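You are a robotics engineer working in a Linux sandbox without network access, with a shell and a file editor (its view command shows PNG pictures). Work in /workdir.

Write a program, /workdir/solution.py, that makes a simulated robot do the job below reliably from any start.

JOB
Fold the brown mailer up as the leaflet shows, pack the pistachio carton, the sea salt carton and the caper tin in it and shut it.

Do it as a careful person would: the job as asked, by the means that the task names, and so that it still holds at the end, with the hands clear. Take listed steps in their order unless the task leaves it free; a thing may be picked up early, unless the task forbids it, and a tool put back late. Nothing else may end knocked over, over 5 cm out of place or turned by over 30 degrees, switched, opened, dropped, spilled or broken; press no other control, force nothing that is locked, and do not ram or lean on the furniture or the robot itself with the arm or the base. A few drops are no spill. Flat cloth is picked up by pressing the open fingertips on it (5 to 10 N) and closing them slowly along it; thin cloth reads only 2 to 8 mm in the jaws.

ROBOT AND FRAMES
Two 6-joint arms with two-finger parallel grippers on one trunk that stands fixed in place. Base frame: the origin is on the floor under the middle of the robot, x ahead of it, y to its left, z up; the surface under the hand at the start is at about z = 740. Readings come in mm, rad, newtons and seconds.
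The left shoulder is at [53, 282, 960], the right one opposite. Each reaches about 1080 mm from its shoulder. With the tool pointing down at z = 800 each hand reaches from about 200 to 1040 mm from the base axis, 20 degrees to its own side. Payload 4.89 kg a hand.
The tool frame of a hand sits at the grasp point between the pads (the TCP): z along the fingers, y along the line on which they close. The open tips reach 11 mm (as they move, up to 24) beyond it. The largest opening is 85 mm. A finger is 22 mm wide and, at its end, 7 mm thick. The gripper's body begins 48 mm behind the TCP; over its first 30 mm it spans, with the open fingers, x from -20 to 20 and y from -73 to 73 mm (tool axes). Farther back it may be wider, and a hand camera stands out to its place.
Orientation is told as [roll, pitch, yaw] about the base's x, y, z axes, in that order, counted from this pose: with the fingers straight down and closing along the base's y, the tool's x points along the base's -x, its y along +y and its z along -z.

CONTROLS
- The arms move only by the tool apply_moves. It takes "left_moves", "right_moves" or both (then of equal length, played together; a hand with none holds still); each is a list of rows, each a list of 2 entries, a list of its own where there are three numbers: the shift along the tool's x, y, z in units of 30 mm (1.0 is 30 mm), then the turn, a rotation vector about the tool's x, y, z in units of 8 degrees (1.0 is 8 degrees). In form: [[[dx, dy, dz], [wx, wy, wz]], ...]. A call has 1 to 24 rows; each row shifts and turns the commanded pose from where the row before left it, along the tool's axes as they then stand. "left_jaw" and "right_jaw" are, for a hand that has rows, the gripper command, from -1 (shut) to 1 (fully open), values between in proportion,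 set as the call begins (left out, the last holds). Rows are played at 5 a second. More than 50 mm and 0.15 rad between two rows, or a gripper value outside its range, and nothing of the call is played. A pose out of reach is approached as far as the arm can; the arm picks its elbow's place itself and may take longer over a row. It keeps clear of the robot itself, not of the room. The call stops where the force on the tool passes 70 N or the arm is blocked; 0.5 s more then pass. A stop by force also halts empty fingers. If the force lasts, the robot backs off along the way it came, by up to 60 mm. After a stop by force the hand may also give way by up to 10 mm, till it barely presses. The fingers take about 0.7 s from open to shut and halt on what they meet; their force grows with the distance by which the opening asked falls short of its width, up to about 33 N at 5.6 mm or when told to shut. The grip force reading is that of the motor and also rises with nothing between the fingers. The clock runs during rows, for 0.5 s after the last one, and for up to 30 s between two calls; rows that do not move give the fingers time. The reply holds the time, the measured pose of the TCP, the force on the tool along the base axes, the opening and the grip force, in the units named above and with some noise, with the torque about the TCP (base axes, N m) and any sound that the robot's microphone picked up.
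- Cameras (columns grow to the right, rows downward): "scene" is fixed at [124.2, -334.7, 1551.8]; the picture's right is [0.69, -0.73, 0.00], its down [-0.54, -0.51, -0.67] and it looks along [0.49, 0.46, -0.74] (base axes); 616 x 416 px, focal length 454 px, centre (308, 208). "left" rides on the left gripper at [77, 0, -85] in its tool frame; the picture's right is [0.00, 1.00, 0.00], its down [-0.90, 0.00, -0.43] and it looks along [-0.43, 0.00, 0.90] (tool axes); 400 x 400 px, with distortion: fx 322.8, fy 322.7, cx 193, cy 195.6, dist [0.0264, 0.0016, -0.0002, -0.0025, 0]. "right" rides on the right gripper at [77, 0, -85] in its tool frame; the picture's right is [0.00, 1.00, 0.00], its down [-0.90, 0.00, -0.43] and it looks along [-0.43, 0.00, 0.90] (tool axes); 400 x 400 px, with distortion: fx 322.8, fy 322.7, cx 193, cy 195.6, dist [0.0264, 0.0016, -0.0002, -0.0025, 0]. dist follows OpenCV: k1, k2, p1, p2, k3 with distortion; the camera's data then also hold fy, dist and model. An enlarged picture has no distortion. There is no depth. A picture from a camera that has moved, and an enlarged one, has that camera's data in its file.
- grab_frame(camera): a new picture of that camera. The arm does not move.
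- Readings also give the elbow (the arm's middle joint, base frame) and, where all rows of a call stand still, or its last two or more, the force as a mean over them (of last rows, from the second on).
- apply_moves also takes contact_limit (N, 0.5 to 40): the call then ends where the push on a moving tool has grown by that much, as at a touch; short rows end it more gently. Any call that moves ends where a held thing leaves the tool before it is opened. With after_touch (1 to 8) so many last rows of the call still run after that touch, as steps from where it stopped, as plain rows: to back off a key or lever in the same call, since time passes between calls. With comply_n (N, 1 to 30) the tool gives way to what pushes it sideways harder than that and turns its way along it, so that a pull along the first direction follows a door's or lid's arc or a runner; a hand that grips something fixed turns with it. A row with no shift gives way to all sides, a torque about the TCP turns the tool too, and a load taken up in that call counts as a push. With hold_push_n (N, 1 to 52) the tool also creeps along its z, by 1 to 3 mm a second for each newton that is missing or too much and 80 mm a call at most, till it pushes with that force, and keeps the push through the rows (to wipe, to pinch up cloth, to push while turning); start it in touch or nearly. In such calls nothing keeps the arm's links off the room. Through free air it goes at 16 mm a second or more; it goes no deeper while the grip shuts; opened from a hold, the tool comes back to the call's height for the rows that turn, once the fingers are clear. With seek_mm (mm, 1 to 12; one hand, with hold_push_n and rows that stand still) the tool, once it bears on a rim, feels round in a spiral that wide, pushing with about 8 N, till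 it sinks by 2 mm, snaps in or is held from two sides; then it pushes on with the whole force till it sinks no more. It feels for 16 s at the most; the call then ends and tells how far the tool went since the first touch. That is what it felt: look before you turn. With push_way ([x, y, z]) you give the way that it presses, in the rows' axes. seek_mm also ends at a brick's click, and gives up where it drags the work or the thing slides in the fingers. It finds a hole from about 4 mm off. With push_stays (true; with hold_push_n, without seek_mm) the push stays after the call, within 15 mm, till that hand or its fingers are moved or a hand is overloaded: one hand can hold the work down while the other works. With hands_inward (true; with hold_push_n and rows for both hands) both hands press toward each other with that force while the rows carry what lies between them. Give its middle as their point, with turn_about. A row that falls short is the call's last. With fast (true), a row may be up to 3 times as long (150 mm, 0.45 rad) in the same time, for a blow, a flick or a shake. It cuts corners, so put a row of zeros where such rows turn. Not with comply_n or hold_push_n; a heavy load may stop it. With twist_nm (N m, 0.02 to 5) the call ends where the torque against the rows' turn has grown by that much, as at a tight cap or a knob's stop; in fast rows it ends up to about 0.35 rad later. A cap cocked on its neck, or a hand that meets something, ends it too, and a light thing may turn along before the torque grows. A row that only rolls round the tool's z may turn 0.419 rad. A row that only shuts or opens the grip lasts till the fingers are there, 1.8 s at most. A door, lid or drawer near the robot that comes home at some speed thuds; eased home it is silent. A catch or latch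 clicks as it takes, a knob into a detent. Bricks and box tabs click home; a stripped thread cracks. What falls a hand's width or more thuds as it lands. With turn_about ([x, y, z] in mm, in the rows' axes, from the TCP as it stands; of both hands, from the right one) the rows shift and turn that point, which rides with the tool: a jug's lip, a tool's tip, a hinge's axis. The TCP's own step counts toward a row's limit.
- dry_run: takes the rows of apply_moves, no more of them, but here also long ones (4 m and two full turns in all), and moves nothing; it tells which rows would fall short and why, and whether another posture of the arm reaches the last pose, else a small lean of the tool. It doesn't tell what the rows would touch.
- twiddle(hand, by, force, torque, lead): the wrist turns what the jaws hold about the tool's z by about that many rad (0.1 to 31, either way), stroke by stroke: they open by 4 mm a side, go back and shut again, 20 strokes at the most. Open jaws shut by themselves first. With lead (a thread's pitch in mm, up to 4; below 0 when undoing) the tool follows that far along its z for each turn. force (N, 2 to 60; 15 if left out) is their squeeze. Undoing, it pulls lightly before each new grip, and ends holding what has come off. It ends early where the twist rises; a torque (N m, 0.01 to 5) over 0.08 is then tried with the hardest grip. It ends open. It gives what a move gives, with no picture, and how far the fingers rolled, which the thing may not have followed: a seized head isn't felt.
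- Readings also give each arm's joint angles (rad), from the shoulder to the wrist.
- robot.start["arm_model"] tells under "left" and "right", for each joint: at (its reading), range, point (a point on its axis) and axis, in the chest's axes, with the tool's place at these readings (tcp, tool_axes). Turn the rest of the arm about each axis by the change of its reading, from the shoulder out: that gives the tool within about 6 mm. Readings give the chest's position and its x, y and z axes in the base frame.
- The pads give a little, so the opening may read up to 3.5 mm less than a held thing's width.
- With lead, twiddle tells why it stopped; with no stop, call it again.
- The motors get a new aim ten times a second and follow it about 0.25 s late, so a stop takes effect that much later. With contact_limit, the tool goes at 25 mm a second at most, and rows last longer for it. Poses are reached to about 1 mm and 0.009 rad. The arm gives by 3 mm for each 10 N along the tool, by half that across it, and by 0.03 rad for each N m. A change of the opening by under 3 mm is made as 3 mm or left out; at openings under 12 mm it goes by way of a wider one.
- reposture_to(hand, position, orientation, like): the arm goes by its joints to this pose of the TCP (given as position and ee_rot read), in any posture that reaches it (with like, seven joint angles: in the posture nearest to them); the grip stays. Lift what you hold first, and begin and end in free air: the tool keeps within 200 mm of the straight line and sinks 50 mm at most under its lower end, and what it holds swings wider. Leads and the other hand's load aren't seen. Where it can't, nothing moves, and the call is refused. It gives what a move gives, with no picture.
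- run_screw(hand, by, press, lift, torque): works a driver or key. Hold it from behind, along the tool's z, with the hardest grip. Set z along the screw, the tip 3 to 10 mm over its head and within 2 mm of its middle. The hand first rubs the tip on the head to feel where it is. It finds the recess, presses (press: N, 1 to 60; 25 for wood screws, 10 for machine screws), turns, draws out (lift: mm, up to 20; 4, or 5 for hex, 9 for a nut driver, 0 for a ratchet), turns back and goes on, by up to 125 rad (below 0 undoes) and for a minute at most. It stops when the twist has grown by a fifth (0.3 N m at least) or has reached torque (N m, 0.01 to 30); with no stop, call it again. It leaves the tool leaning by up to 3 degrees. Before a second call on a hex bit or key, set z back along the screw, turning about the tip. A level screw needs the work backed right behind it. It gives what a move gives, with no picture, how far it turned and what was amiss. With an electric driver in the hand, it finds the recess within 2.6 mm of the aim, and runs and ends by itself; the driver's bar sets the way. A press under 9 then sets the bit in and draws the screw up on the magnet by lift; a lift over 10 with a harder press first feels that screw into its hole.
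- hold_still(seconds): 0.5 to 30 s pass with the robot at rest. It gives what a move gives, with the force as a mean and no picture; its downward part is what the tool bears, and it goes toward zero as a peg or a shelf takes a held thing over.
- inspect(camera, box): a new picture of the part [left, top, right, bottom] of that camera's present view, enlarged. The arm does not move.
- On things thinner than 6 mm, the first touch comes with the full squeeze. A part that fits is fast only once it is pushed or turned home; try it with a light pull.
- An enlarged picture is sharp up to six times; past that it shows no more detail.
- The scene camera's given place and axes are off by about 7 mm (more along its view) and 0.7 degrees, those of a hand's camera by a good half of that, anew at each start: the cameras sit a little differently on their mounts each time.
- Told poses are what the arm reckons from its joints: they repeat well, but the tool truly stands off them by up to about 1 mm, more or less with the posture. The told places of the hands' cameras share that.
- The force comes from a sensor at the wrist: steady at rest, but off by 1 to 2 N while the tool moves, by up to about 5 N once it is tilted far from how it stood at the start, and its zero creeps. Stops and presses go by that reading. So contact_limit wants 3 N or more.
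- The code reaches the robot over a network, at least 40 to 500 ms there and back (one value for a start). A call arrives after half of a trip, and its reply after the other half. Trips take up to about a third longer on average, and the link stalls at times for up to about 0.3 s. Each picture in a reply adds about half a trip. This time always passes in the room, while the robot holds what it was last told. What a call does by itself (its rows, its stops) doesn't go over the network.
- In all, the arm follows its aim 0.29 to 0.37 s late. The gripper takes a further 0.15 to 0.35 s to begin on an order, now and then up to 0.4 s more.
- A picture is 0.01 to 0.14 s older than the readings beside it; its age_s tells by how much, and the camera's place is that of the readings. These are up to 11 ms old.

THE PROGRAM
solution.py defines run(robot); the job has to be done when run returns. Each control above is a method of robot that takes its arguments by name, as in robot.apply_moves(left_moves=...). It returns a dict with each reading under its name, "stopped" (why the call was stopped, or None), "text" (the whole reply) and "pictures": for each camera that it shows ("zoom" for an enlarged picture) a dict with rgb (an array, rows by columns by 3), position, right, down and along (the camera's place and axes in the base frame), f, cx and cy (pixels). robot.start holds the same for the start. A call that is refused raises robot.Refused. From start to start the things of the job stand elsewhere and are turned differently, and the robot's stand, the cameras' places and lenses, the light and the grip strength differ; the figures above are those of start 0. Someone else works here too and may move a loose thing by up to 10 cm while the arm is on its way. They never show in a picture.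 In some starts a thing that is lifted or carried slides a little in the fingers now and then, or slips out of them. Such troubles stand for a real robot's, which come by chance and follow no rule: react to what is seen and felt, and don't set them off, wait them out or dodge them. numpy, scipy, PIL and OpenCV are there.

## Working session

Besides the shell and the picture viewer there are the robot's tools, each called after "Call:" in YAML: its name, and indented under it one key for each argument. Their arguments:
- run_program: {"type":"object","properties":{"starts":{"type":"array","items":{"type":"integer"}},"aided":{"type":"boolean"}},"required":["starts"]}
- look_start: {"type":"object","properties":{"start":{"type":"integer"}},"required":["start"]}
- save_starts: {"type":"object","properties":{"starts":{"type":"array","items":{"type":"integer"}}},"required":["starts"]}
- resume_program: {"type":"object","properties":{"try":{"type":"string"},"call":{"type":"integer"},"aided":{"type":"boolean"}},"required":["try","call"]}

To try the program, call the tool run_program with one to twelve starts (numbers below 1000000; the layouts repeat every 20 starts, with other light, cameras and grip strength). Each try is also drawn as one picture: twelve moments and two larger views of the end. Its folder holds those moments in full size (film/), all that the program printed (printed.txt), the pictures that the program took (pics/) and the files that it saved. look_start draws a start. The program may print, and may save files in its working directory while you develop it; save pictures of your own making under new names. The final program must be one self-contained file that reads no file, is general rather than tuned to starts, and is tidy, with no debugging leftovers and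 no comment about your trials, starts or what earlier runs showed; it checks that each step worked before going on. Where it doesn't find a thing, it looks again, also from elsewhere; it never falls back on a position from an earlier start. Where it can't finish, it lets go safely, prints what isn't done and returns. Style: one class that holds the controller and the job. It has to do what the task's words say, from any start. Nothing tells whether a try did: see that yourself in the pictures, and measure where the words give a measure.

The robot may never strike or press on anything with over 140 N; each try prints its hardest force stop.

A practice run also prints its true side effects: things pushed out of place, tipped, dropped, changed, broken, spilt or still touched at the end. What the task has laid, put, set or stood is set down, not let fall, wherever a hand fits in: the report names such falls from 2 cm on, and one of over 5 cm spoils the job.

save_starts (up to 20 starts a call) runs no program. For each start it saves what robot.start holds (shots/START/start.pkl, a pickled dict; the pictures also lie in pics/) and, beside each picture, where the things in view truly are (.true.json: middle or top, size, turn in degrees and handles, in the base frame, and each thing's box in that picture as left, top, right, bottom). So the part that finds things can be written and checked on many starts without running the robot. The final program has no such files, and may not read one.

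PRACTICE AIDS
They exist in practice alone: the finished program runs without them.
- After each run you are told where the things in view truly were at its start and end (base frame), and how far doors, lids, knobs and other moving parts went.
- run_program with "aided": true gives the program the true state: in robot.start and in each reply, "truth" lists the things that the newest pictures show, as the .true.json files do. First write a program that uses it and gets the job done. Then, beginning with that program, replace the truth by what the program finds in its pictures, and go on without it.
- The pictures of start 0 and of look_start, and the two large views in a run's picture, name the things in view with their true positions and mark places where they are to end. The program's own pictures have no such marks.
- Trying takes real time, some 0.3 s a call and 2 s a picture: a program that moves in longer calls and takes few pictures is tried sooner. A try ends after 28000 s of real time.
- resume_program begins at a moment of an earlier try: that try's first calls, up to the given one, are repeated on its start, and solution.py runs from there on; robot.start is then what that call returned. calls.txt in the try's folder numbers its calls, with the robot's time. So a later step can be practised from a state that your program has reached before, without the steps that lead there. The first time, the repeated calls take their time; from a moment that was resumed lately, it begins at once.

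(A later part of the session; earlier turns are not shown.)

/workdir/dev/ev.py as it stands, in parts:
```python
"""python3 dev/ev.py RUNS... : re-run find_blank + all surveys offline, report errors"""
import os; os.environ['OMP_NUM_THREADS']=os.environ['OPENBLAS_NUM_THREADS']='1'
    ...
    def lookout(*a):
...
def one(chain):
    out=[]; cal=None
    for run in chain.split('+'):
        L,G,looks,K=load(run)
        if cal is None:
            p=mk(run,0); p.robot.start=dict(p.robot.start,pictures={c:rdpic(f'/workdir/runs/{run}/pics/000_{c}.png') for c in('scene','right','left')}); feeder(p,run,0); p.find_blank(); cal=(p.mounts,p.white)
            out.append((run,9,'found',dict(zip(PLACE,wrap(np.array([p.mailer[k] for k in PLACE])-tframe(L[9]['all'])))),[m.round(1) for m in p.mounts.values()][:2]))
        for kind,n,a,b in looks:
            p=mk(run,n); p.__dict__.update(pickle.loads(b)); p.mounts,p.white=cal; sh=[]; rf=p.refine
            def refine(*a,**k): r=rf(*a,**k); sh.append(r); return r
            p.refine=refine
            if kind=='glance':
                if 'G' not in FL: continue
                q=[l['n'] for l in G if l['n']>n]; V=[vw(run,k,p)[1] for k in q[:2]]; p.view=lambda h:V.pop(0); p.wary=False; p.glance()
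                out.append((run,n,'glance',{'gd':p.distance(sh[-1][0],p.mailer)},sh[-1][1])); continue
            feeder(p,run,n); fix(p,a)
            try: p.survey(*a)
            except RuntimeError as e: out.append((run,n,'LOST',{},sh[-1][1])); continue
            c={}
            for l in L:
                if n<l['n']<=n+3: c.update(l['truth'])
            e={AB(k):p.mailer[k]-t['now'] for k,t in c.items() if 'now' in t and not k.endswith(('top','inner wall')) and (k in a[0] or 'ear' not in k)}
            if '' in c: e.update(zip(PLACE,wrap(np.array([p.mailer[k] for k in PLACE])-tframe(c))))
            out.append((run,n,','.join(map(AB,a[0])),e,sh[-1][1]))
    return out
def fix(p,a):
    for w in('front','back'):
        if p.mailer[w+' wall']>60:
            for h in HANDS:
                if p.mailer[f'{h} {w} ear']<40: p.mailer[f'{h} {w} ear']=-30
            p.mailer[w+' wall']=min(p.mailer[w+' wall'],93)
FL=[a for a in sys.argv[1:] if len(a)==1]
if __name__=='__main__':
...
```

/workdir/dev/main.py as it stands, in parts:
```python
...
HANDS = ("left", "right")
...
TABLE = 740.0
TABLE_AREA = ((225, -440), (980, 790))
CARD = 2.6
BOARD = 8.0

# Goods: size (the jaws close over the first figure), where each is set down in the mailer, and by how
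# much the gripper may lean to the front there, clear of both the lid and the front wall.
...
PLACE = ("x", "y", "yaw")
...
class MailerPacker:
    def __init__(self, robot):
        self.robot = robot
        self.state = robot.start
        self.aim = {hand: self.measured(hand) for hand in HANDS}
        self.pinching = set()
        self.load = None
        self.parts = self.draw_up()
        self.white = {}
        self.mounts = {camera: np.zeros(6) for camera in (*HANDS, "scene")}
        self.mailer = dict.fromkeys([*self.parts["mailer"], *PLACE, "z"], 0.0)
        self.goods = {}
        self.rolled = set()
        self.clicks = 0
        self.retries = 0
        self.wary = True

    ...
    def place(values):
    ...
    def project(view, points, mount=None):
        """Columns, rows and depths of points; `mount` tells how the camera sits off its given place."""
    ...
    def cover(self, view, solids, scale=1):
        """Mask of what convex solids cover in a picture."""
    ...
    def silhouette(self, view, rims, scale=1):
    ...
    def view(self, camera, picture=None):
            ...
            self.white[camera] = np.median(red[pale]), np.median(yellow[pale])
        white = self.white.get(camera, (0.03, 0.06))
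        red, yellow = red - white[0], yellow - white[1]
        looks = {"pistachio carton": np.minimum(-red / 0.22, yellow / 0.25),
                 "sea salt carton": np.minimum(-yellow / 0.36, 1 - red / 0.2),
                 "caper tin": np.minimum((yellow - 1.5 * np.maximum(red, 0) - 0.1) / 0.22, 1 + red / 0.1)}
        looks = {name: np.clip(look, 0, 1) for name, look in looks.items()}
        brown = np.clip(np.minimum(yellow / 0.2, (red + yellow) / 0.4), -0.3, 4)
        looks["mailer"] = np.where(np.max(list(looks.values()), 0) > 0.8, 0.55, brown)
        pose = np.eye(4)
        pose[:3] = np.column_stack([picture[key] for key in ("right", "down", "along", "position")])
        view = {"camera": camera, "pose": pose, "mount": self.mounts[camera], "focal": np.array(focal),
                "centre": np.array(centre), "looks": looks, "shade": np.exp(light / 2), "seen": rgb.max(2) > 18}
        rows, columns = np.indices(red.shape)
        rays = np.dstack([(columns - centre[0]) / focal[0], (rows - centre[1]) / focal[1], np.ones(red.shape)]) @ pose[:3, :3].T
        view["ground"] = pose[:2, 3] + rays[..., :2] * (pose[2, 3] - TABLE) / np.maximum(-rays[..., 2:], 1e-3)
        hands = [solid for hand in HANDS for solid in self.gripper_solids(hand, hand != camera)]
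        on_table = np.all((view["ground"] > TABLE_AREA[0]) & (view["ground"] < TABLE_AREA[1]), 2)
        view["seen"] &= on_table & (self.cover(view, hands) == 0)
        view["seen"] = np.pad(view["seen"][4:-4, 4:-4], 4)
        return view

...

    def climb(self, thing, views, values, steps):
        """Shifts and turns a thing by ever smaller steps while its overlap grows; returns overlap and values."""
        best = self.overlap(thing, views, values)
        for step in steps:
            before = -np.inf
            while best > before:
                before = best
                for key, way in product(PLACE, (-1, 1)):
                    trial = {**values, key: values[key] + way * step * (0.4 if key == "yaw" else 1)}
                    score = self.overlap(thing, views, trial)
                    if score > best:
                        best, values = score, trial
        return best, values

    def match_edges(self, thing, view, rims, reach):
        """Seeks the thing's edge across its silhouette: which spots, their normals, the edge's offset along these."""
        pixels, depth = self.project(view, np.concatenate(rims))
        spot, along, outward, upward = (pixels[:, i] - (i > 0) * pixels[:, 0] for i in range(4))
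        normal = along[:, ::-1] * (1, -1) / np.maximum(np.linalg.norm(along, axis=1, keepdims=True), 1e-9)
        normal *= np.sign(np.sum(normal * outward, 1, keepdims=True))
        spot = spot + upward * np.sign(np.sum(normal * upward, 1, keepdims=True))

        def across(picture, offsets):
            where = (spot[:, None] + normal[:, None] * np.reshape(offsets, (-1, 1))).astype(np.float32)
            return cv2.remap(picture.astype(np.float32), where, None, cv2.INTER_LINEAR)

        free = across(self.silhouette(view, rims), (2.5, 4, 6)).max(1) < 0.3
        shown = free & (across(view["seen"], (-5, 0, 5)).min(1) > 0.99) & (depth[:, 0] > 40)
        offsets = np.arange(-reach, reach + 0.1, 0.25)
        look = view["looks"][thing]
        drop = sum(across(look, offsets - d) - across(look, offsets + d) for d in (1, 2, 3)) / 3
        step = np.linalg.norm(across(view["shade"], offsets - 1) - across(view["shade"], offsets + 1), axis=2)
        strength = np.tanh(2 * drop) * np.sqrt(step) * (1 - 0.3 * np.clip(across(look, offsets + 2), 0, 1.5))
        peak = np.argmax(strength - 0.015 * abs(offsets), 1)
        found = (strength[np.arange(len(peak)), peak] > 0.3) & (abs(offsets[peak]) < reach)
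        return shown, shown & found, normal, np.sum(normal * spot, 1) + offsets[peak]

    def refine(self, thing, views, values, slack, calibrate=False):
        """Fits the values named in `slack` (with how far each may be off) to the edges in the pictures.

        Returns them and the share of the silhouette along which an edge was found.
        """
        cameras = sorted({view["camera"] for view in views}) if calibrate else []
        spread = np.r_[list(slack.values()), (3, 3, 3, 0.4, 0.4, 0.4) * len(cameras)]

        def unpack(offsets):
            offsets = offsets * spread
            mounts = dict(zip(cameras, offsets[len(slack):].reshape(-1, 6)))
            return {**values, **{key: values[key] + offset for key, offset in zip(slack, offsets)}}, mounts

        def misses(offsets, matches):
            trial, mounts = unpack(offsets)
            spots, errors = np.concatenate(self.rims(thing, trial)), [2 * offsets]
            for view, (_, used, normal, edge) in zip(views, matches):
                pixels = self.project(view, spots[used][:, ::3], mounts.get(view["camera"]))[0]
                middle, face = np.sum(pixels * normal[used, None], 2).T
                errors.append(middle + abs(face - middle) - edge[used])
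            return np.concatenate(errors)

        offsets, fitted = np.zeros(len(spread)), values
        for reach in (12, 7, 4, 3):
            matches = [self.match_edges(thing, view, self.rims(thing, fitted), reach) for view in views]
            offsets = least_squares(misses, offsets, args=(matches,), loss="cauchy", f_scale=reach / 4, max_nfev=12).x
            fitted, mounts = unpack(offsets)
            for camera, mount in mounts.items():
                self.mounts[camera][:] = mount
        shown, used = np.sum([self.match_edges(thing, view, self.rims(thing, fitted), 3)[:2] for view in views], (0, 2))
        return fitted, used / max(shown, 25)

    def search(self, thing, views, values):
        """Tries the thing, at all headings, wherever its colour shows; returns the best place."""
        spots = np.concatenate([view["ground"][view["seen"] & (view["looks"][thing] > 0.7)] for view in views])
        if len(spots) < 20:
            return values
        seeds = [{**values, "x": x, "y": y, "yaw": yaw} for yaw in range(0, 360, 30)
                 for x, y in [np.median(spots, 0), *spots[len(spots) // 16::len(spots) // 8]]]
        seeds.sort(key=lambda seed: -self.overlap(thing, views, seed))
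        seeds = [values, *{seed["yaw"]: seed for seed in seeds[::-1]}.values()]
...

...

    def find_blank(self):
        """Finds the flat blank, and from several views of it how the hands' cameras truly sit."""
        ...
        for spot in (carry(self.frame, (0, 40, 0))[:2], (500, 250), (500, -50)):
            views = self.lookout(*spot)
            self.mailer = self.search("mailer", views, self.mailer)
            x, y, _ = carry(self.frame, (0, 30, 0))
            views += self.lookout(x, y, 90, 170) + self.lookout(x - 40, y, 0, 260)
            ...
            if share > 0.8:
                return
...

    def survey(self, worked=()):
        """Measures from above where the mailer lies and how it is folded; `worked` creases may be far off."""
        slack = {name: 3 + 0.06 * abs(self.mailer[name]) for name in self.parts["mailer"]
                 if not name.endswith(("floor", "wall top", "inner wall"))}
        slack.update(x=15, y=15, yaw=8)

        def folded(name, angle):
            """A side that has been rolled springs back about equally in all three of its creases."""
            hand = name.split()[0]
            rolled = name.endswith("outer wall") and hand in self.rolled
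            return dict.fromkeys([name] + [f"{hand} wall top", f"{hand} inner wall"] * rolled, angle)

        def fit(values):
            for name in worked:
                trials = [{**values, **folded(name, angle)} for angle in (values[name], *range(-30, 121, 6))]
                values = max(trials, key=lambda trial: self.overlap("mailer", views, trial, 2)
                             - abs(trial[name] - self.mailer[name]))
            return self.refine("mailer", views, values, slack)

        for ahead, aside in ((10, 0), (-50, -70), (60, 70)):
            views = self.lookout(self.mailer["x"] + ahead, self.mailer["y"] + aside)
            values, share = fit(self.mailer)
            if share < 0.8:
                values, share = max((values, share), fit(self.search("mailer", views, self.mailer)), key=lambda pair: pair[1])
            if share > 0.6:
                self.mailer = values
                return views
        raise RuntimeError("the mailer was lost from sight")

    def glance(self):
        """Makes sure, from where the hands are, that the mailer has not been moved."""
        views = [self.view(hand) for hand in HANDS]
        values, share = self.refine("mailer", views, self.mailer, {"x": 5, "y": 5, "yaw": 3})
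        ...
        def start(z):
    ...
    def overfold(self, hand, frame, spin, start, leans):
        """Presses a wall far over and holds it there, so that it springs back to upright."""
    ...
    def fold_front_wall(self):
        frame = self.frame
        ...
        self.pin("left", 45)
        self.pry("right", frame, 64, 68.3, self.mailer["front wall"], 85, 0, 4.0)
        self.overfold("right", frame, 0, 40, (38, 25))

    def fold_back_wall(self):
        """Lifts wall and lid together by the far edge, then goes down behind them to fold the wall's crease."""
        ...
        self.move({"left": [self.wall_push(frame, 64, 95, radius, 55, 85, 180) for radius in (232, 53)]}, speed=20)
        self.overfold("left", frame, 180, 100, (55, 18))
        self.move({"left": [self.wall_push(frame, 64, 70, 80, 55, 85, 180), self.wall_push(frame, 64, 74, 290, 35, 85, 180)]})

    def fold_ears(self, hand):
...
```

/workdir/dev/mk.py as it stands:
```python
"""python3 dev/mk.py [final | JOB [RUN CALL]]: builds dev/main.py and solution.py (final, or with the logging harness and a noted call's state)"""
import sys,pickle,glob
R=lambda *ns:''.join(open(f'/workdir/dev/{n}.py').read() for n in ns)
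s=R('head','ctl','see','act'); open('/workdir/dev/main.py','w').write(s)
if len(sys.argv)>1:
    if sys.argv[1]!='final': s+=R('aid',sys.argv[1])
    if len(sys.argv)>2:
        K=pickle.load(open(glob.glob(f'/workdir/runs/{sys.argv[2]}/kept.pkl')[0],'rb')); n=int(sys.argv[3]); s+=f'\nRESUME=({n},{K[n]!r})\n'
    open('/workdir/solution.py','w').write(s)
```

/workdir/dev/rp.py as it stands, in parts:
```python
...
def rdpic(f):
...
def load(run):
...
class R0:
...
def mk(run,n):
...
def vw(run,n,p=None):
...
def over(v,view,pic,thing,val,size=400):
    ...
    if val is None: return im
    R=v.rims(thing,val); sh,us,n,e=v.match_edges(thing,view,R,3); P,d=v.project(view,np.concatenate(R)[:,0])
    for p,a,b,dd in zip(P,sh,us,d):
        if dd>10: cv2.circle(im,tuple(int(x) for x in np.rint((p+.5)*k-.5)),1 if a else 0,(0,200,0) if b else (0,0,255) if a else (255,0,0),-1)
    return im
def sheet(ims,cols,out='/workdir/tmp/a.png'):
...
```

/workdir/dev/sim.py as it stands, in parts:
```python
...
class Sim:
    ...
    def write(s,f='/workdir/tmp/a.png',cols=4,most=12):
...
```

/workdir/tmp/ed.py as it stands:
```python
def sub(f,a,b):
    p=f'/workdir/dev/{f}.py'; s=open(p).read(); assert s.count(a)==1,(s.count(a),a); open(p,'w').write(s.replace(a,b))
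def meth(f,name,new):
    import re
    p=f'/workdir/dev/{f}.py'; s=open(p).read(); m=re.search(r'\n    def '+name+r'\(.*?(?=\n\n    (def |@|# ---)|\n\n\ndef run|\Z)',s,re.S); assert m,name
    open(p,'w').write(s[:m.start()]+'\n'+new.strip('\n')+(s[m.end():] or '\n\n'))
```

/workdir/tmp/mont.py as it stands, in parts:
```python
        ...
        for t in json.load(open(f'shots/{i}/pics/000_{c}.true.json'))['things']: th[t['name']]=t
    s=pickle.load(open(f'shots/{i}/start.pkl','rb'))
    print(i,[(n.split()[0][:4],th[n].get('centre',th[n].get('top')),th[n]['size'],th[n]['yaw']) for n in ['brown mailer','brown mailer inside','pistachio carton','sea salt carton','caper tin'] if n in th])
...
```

View /workdir/tmp/a.png

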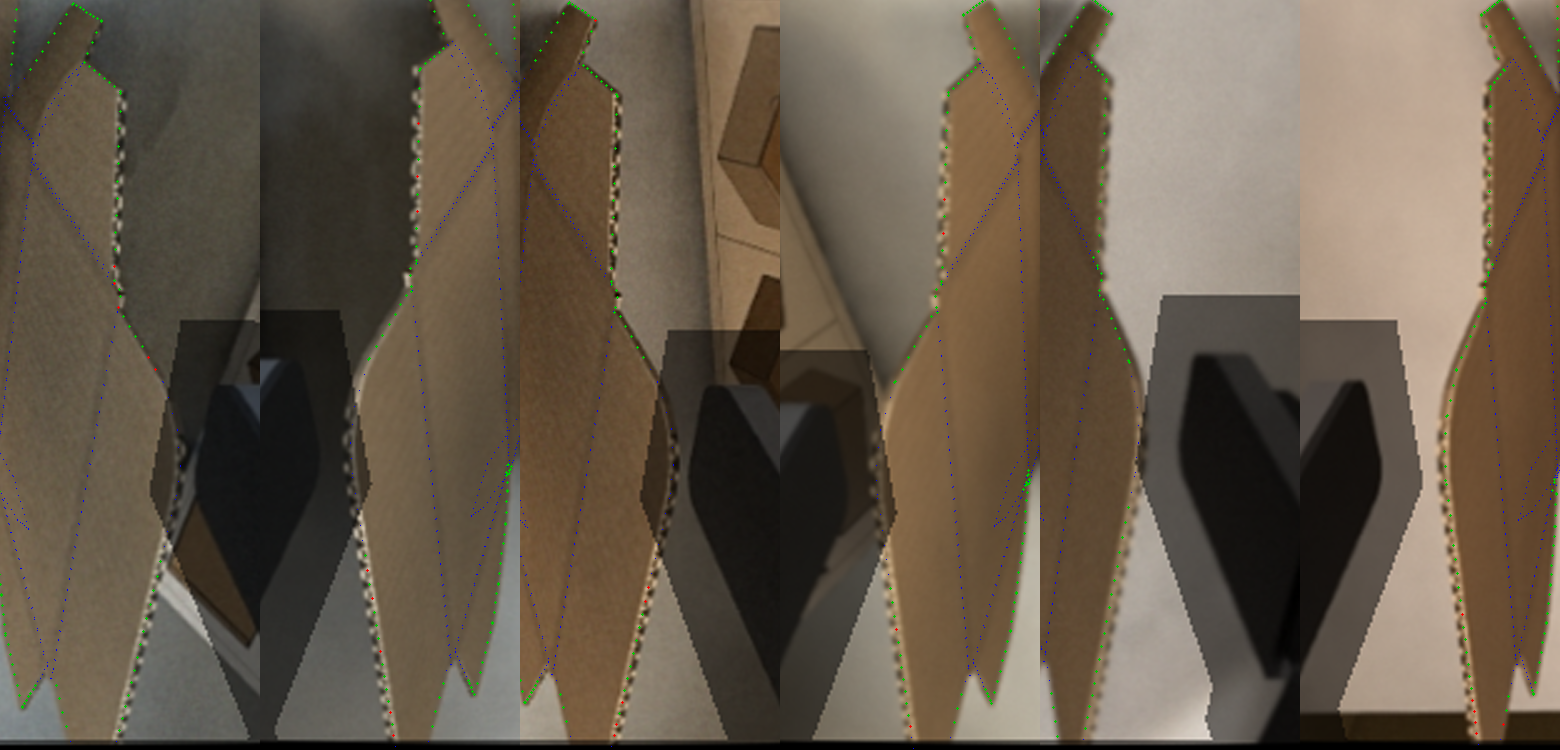

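```bash
cd /workdir/tmp && cat > e2.py <<'E'
from ed import *
meth('see','match_edges','''
    def match_edges(self, thing, view, rims, reach):
        """Seeks the thing's edge across its silhouette.

        Returns the spots at which it was found, their normals, its places along these, and how many spots are in sight.
        """
        pixels, depth = self.project(view, np.concatenate(rims))
        spot, along, outward, upward = (pixels[:, i] - (i > 0) * pixels[:, 0] for i in range(4))
        normal = along[:, ::-1] * (1, -1) / np.maximum(np.linalg.norm(along, axis=1, keepdims=True), 1e-9)
        normal *= np.sign(np.sum(normal * outward, 1, keepdims=True))
        spot = spot + upward * np.sign(np.sum(normal * upward, 1, keepdims=True))

        def across(picture, offsets):
            where = (spot[:, None] + normal[:, None] * np.reshape(offsets, (-1, 1))).astype(np.float32)
            return cv2.remap(np.asarray(picture, np.float32), where, None, cv2.INTER_LINEAR)

        free = across(self.silhouette(view, rims), (2.5, 4, 6)).max(1) < 0.3
        shown = np.flatnonzero(free & (across(view["seen"], (-5, 0, 5)).min(1) > 0.99) & (depth[:, 0] > 40))
        spot, normal = spot[shown], normal[shown]
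        if not len(shown):
            return shown, normal, np.zeros(0), 0
        offsets = np.arange(-reach, reach + 0.1, 0.25)
        inside, outside = (sum(across(view["looks"][thing], offsets + way * d) for d in (1, 2, 3)) / 3 for way in (-1, 1))
        step = np.linalg.norm(across(view["shade"], offsets - 1) - across(view["shade"], offsets + 1), axis=2)
        strength = np.tanh(2 * (inside - outside)) * np.sqrt(step) * (1 - 0.3 * np.clip(outside, 0, 1.5))
        peak = np.argmax(strength - 0.015 * abs(offsets), 1)
        found = (strength[np.arange(len(peak)), peak] > 0.3) & (abs(offsets[peak]) < reach)
        return shown[found], normal[found], (np.sum(normal * spot, 1) + offsets[peak])[found], len(shown)

    def edge_counts(self, thing, views, values, reach):
        """At how many spots of the thing's silhouette an edge is found, and how many are in sight."""
        rims = self.rims(thing, values)
        matches = [self.match_edges(thing, view, rims, reach) for view in views]
        return np.sum([(len(match[0]), match[3]) for match in matches], 0)
''')
sub('see','''            spots, errors = np.concatenate(self.rims(thing, trial)), [2 * offsets]
            for view, (_, used, normal, edge) in zip(views, matches):''','''            spots, errors = np.concatenate(self.rims(thing, trial)), [2 * offsets]
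            for view, (used, normal, edge, _) in zip(views, matches):''')
sub('see','''        shown, used = np.sum([self.match_edges(thing, view, self.rims(thing, fitted), 3)[:2] for view in views], (0, 2))
        return fitted, used / max(shown, 25)''','''        found, shown = self.edge_counts(thing, views, fitted, 3)
        return fitted, found / max(shown, 25)''')
sub('see','''    def search(self, thing, views, values):
        """Tries the thing, at all headings, wherever its colour shows; returns the best place."""''','''    def search(self, thing, views, values, turned=180):
        """Tries the thing, `turned` by up to so much, wherever its colour shows; returns the best place."""''')
sub('see','''"yaw": yaw} for yaw in range(0, 360, 30)''','''"yaw": values["yaw"] + yaw} for yaw in range(-turned, turned + 1, 30)''')
meth('act','survey','''
    def survey(self, worked=()):
        """Measures from above where the mailer lies, and how far the `worked` creases are folded."""
        slack = {name: 3 for name in self.parts["mailer"] if not name.endswith(("floor", "wall top", "inner wall"))}
        slack.update(x=15, y=15, yaw=8)
        ranges = {"back wall": range(78, 98) if self.mailer["back wall"] > 70 else (), **dict.fromkeys(worked, range(-30, 106, 3))}

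        def folded(name, angle):
            """A side that has been rolled springs back about equally in all three of its creases."""
            hand = name.split()[0]
            rolled = name.endswith("outer wall") and hand in self.rolled
            return dict.fromkeys([name] + [f"{hand} wall top", f"{hand} inner wall"] * rolled, angle)

        def fit(values):
            values = self.refine("mailer", views, values, {key: slack[key] for key in PLACE})[0]
            for name, angles in ranges.items():
                trials = [{**values, **folded(name, angle)} for angle in (values[name], *angles)]
                values = max(trials, key=lambda trial: self.edge_counts("mailer", views, trial, 5) @ (2, -1)
                             - 0.15 * abs(trial[name] - self.mailer[name]))
            return self.refine("mailer", views, values, slack)

        for ahead, aside in ((10, 0), (-50, -70), (60, 70)):
            views = self.lookout(self.mailer["x"] + ahead, self.mailer["y"] + aside)
            values, share = fit(self.mailer)
            if share < 0.85:
                values, share = max((values, share), fit(self.search("mailer", views, self.mailer, 90)), key=lambda pair: pair[1])
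            if share > 0.7:
                for key in (*PLACE, *ranges):
                    self.mailer = {**self.mailer, **folded(key, values[key])}
                return views
        raise RuntimeError("the mailer was lost from sight")
''')
sub('act','''        self.overfold("right", frame, 0, 40, (38, 25))
''','''        self.overfold("right", frame, 0, 40, (38, 25))
        self.mailer.update({f"{hand} front ear": EAR_SET for hand in HANDS})
''')
sub('act','''        self.overfold("left", frame, 180, 100, (55, 18))
''','''        self.overfold("left", frame, 180, 100, (55, 18))
        self.mailer.update({f"{hand} back ear": EAR_SET for hand in HANDS})
''')
sub('head','''BOARD = 8.0
''','''BOARD = 8.0
EAR_SET = -30.0  # The ears of a wall that is pressed far over meet the side panels and stay bent back.
''')
sub('head','import re\n','')
E
python3 e2.py; cd ..; python3 - <<'E'
import re
s=open('dev/ev.py').read()
s=s.replace("p.__dict__.update(pickle.loads(b)); p.mounts,p.white=cal;","p.__dict__.update(pickle.loads(b)); p.mounts,p.white=cal; old=pickle.loads(K[max([k for k in K if k<=n])])['mailer'] if min(K)<=n else last; last=old; p.mailer={k:cur[k] if v==old[k] else v for k,v in p.mailer.items()}; fix(p,a);")
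s=s.replace("cal=(p.mounts,p.white)\n","cal=(p.mounts,p.white); cur=dict(p.mailer); curs={}\n")
s=s.replace("        for kind,n,a,b in looks:\n","        else: cur=curs[max(k for k in curs if k<=L[1]['n'])]; last=pickle.loads(K0[L[1]['n']-1])['mailer']\n        K0=K\n        for kind,n,a,b in looks:\n")
s=s.replace("            c={}\n","            c={}; curs[n]=cur=dict(p.mailer)\n")
s=s.replace("            p.mailer[w+' wall']=min(p.mailer[w+' wall'],93)\n","")
s=s.replace("(k in a[0] or 'ear' not in k)","(k in a[0] or k=='back wall')")
open('dev/ev.py','w').write(s)
for f in ('dev/rp.py',):
    s=open(f).read()
    s=s.replace("sh,us,n,e=v.match_edges(thing,view,R,3); P,d=v.project(view,np.concatenate(R)[:,0])","P,d=v.project(view,np.concatenate(R)[:,0]); us=np.isin(np.arange(len(P)),v.match_edges(thing,view,R,3)[0]); sh=us")
    s=s.replace("else (255,0,0)","else (0,0,255)")
    open(f,'w').write(s)
E
python3 dev/ev.py G $(cat tmp/runs.txt)
```

```text
multiprocessing.pool.RemoteTraceback: 
"""
Traceback (most recent call last):
  File "/workdir/dev/ev.py", line 20, in one
    p=mk(run,0); p.robot.start=dict(p.robot.start,pictures={c:rdpic(f'/workdir/runs/{run}/pics/000_{c}.png') for c in('scene','right','left')}); feeder(p,run,0); p.find_blank(); cal=(p.mounts,p.white); cur=dict(p.mailer); curs={}
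                                                                                                                                                                  ~~~~~~~~~~~~^^
  File "<string>", line 484, in find_blank
  File "<string>", line 449, in refine
  File "<string>", line 442, in misses
IndexError: index 310 is out of bounds for axis 0 with size 293
"""

The above exception was the direct cause of the following exception:

Traceback (most recent call last):
  File "/workdir/dev/ev.py", line 50, in <module>
    t=time.time(); R=sum(Pool(2).map(one,[a for a in sys.argv[1:] if len(a)>1],1),[]); E={}
                         ~~~~~~~~~~~^^^^^^^^^^^^^^^^^^^^^^^^^^^^^^^^^^^^^^^^^^^^^
IndexError: index 310 is out of bounds for axis 0 with size 293
```

```bash
cd /workdir/tmp && python3 - <<'E'
from ed import *
sub('see','pixels * normal[used, None], 2','pixels * normal[:, None], 2')
sub('see','- edge[used])','- edge)')
E
cd ..; python3 dev/ev.py G $(cat tmp/runs.txt) 2>&1 | tail -8
```

```text
31/15 24 glance {} 0.49; 31/15 109 glance {'gd': 4.3} 0.8; 31/15 328 glance {} 0.0; 31/15 355  {'x': 21.4, 'y': 2.5} 0.77; 31/16 91 rbe,rfe {'rbe': 14.8} 0.98; 31/16 128 glance {'gd': 3.8} 0.75; 31/18 117 rbe,rfe {'rbe': 13.2} 0.99; 31/18 135 glance {'gd': 5.7} 0.7; 31/4 130 rbe,rfe {'rbe': 12.7} 0.99; 31/4 144 lbe,lfe {'lfe': -32.2} 0.99; 31/4 220 glance {'gd': 3.6} 0.84; 31/5 24 glance {} 0.45; 31/5 33 glance {} 0.45; 31/5 118 glance {'gd': 3.6} 0.7; 31/11 104 rbe,rfe {'rbe': 18.3} 0.98; 31/11 122 glance {} 0.5; 
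x:0.1±2.0 y:-0.3±0.6 yaw:0.0±0.1 gd:1.2±1.0 bw:0.0±0.4 fw:-0.2±0.3 be:8.1±5.9 fe:-3.2±9.4 ow:0.5±0.3 lw:-2.8±3.1 share [0.77 0.95 0.99] 75s
```

```bash
cd /workdir && cat > tmp/t.py <<'E'
import sys; sys.path.insert(0,'/workdir/dev')
from rp import *
ims=[];lk=[]
for r,n in (('5',24),('15',24),('11',122),('18',135)):
  r='031_start'+r; L,G,looks,K=load(r)
  for k in (1,2):
    p,v,pic,l=vw(r,n+k); m=p.mailer
    tr={**m,**{n:t['now'] for n,t in l['all'].items() if 'now' in t}}
    ims+=[over(p,v,pic,'mailer',tr,380)]
sheet(ims,4)
E
python3 tmp/t.py
```

```text
(no output)
```

View /workdir/tmp/a.png

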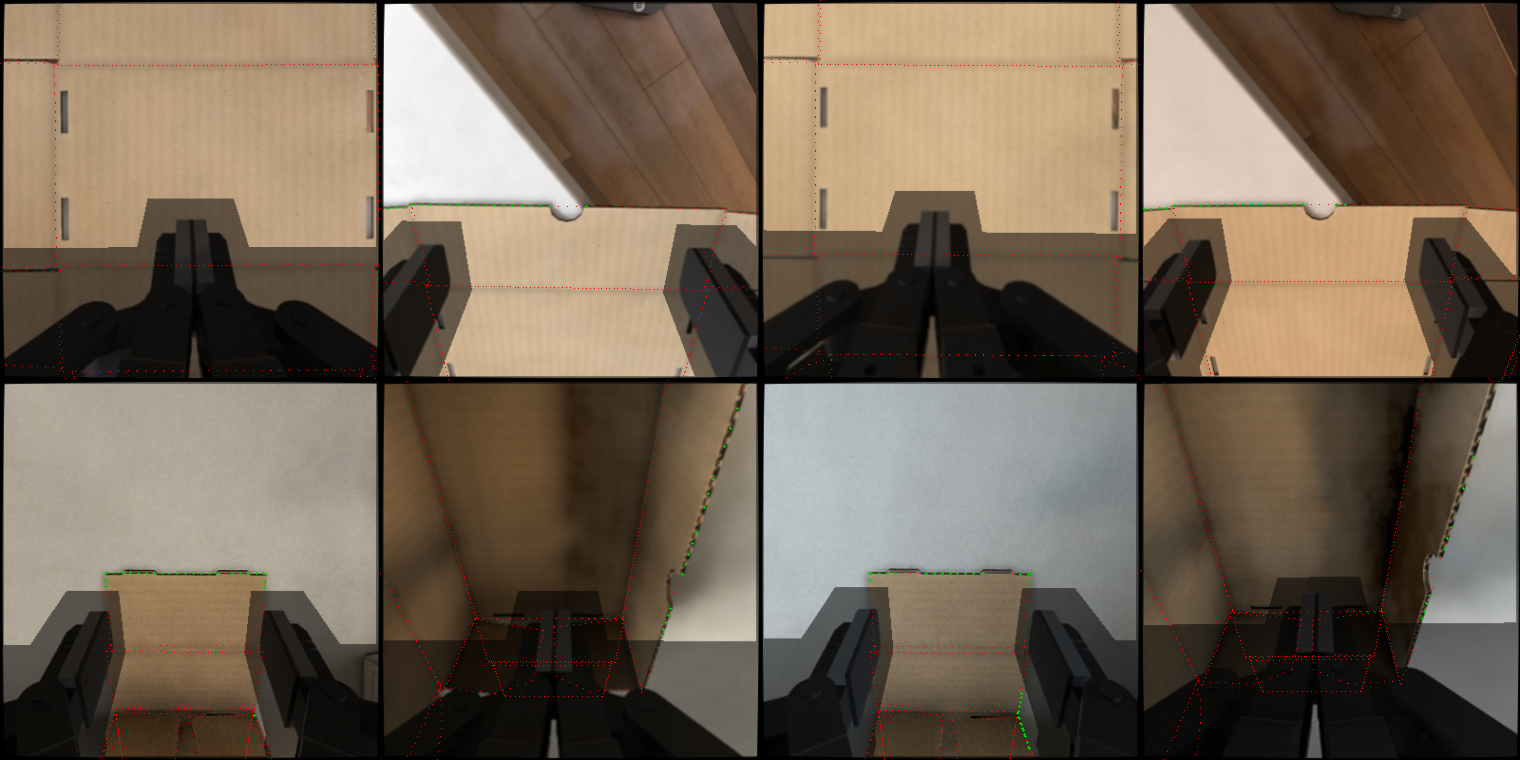

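```bash
cd /workdir && cat > tmp/t.py <<'E'
import sys; sys.path.insert(0,'/workdir/dev')
from rp import *
ims=[]
for i in range(20):
    s=pickle.load(open(f'shots/{i}/start.pkl','rb')); r=R0(); r.start=s; p=MailerPacker(r); pic=s['pictures']['scene']; v=p.view('scene',pic)
    X,Y=np.meshgrid(np.arange(1100,50,-5.),np.arange(950,-650,-5.),indexing='ij'); P=p.project(v,np.dstack([X,Y,X*0+740]))[0].astype(np.float32)
    im=cv2.remap(np.asarray(pic['rgb'])[...,::-1].copy(),P,None,cv2.INTER_LINEAR)
    for x in (200,300,400,700): cv2.line(im,(0,(1100-x)//5),(319,(1100-x)//5),(255,0,0),1)
    cv2.putText(im,str(i),(3,15),0,.6,(0,0,255),2); ims.append(im)
sheet(ims,5)
E
python3 tmp/t.py
```

```text
(no output)
```

View /workdir/tmp/a.png

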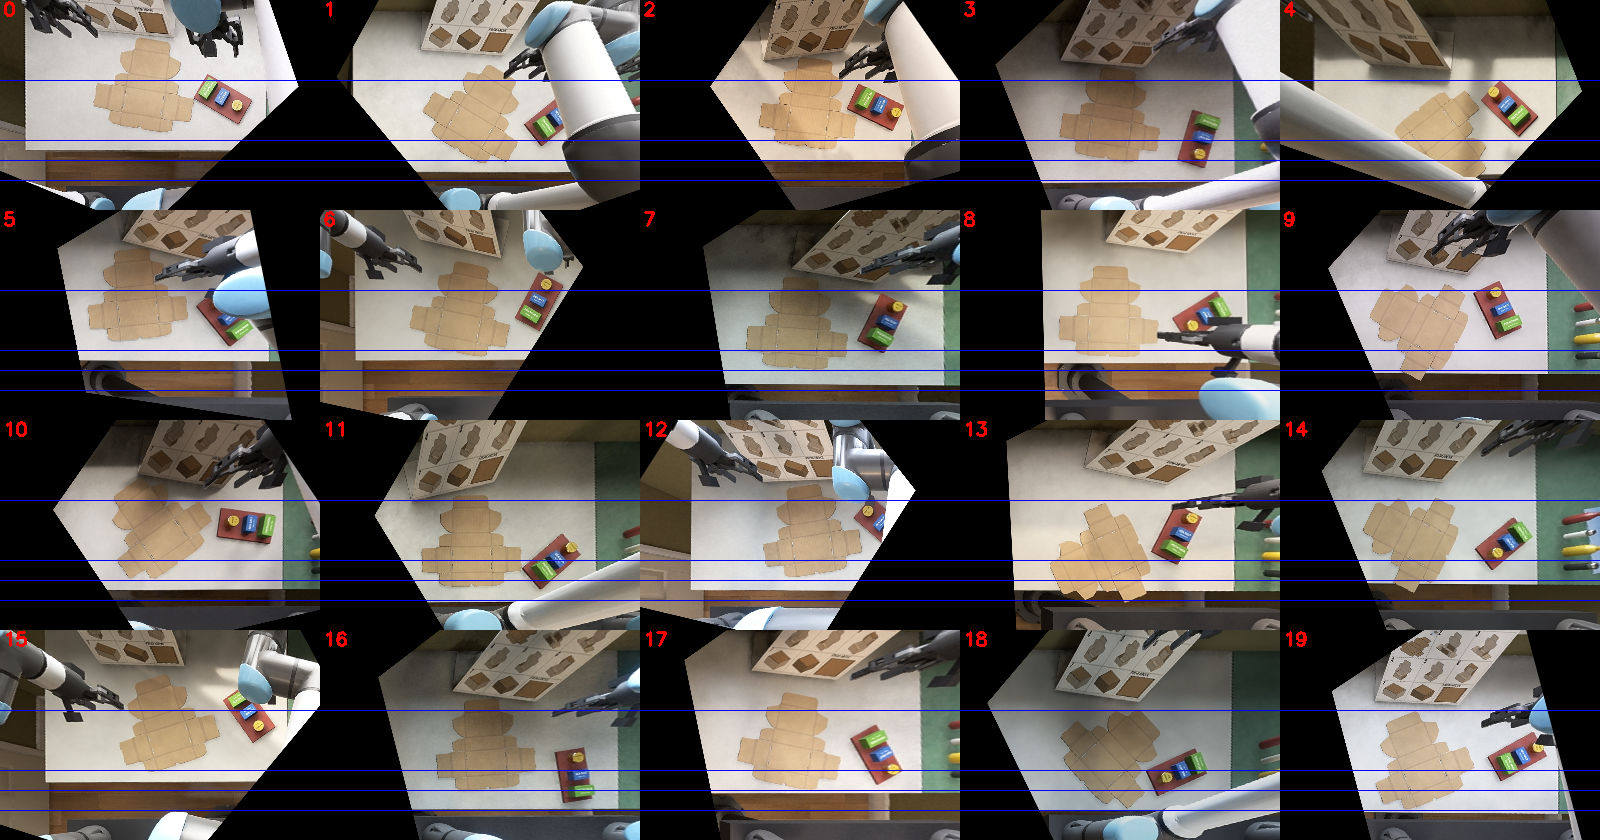

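```bash
cd /workdir/tmp && cat > e3.py <<'E'
from ed import *
sub('head','TABLE_AREA = ((225, -440), (980, 790))','TABLE_AREA = ((210, -440), (980, 790))')
sub('ctl','''        self.white = {}
''','''        self.white = {}
        self.brink = TABLE_AREA[0][0]
''')
sub('see','''        looks["mailer"] = np.where(np.max(list(looks.values()), 0) > 0.8, 0.55, brown)
''','''        looks["mailer"] = np.where(np.max(list(looks.values()), 0) > 0.8, 0.55, brown)
        looks["table"] = (np.hypot(red, yellow) < 0.12) & (rgb[..., 1] > 0.55 * np.percentile(rgb[..., 1], 90))
''')
sub('see','''        view["seen"] &= on_table & (self.cover(view, hands) == 0)''','''        view["seen"] &= on_table & (view["ground"][..., 0] > self.brink) & (self.cover(view, hands) == 0)''')
sub('see','''    def climb(''','''    def fill(self, thing, views, values, colour=None):
        """The share of a thing's silhouette, as far as it is in sight, that has its own colour or the one named."""
        rims = self.rims(thing, values)
        looks = np.concatenate([view["looks"][colour or thing][view["seen"] & (self.silhouette(view, rims) > 0)] for view in views])
        return np.sum(looks > 0.5) / (len(looks) + 100)

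    def climb(''')
sub('act','''            views = self.lookout(*spot)
''','''            views = self.lookout(*spot)
            self.find_brink(views)
''')
sub('act','''    def find_blank(self):''','''    def find_brink(self, views):
        """Notes how near to the robot the table is seen to come, and leaves the floor out of the views."""
        ahead = np.concatenate([view["ground"][view["seen"] & view["looks"]["table"], 0] for view in views])
        counts, marks = np.histogram(ahead, np.arange(TABLE_AREA[0][0], 401, 10))
        self.brink = max(marks[1:][counts < 0.15 * counts.max()], default=marks[0])
        for view in views:
            view["seen"] &= view["ground"][..., 0] > self.brink

    def find_blank(self):''')
E
python3 e3.py; cd ..; cat > tmp/t.py <<'E'
import sys; sys.path.insert(0,'/workdir/dev')
from rp import *
rng=np.random.default_rng(0); A=[]
for r in ('5','15','11','18','16','4'):
  r='031_start'+r; L,G,looks,K=load(r)
  p=mk(r,0); V=[vw(r,l['n'],p)[1] for l in G[:2]]; p.find_brink(V); b=p.brink; print(r,b)
  for kind,n,a,bl in looks:
    if kind!='glance' or n>320: continue
    p=mk(r,n); p.brink=b; V=[vw(r,n+k,p)[1] for k in(1,2)]; l=L[n]; m={**p.mailer,**{k:t['now'] for k,t in l['all'].items() if 'now' in t}}
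    f=lambda m:(p.fill('mailer',V,m,'table'),(lambda c:(c[0]+2)/(c[1]+2))(p.edge_counts('mailer',V,m,10)))
    o=[f(m)]
    for k in range(8):
        d=rng.uniform(30,100)*np.exp(1j*rng.uniform(0,6.28)); o.append(f({**m,'x':m['x']+d.real,'y':m['y']+d.imag}))
    A.append(o)
A=np.array(A); print(np.percentile(A[:,0],(0,5,50,95,100),axis=0).T); print(np.percentile(A[:,1:].reshape(-1,2),(5,25,50,75,95,99),axis=0).T)
E
python3 tmp/t.py
```

```text
031_start5 340
031_start15 340
031_start11 370
031_start18 210
031_start16 210
031_start4 240
[[0.   0.   0.01 0.01 0.19]
 [0.86 0.93 0.99 1.   1.  ]]
[[0.   0.05 0.14 0.27 0.44 0.52]
 [0.02 0.05 0.1  0.21 0.44 0.62]]
```

```bash
cd /workdir; cat > tmp/t.py <<'E'
import sys; sys.path.insert(0,'/workdir/dev')
from rp import *
ims=[];lk=[]
for r in ('5','15','11','18','16','4'):
  r='031_start'+r; L,G,looks,K=load(r)
  p=mk(r,0); [p.view(c,rdpic(f'/workdir/runs/{r}/pics/000_{c}.png')) for c in('scene','right','left')]; W=[vw(r,l['n'],p) for l in G[:2]]; V=[w[1] for w in W]
  ahead = np.concatenate([view["ground"][view["seen"] & view["looks"]["table"], 0] for view in V]); print(r,np.histogram(ahead, np.arange(210, 401, 10))[0]//100,np.round(list(p.white.values()),2).tolist())
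  ims.append(over(p,V[0],W[0][2],'mailer',None,250)); lk.append(cv2.resize(V[0]['looks']['table'].astype(np.uint8)*255,(250,250)))
sheet(ims+lk,6)
E
python3 tmp/t.py | cut -c1-100
```

```text
031_start5 [ 0  0  0  0  0  0  0  0  0  0  0  0  4 20 29 35 38 40 41] [[0.019999999552965164, 0.0299
031_start15 [ 0  0  0  0  0  0  0  0  0  0  0  0  0  6 24 34 38 40 40] [[0.019999999552965164, 0.050
031_start11 [28 34 38 40 41 41 38 27 25 24 24 24 24 20  6  6  6  7  7] [[0.009999999776482582, 0.070
031_start18 [26 31 34 33 30 29 27 26 28 27 26 26 26 25 22 20 18 16 14] [[-0.029999999329447746, -0.0
031_start16 [18 22 25 28 29 30 32 34 34 27 24 22 23 24 24 17 16 11  8] [[-0.009999999776482582, 0.02
031_start4 [ 0  0  0 17 24 24 24 22 21 19 16 14 13 12 10  9 10 11 13] [[0.029999999329447746, 0.0700
```

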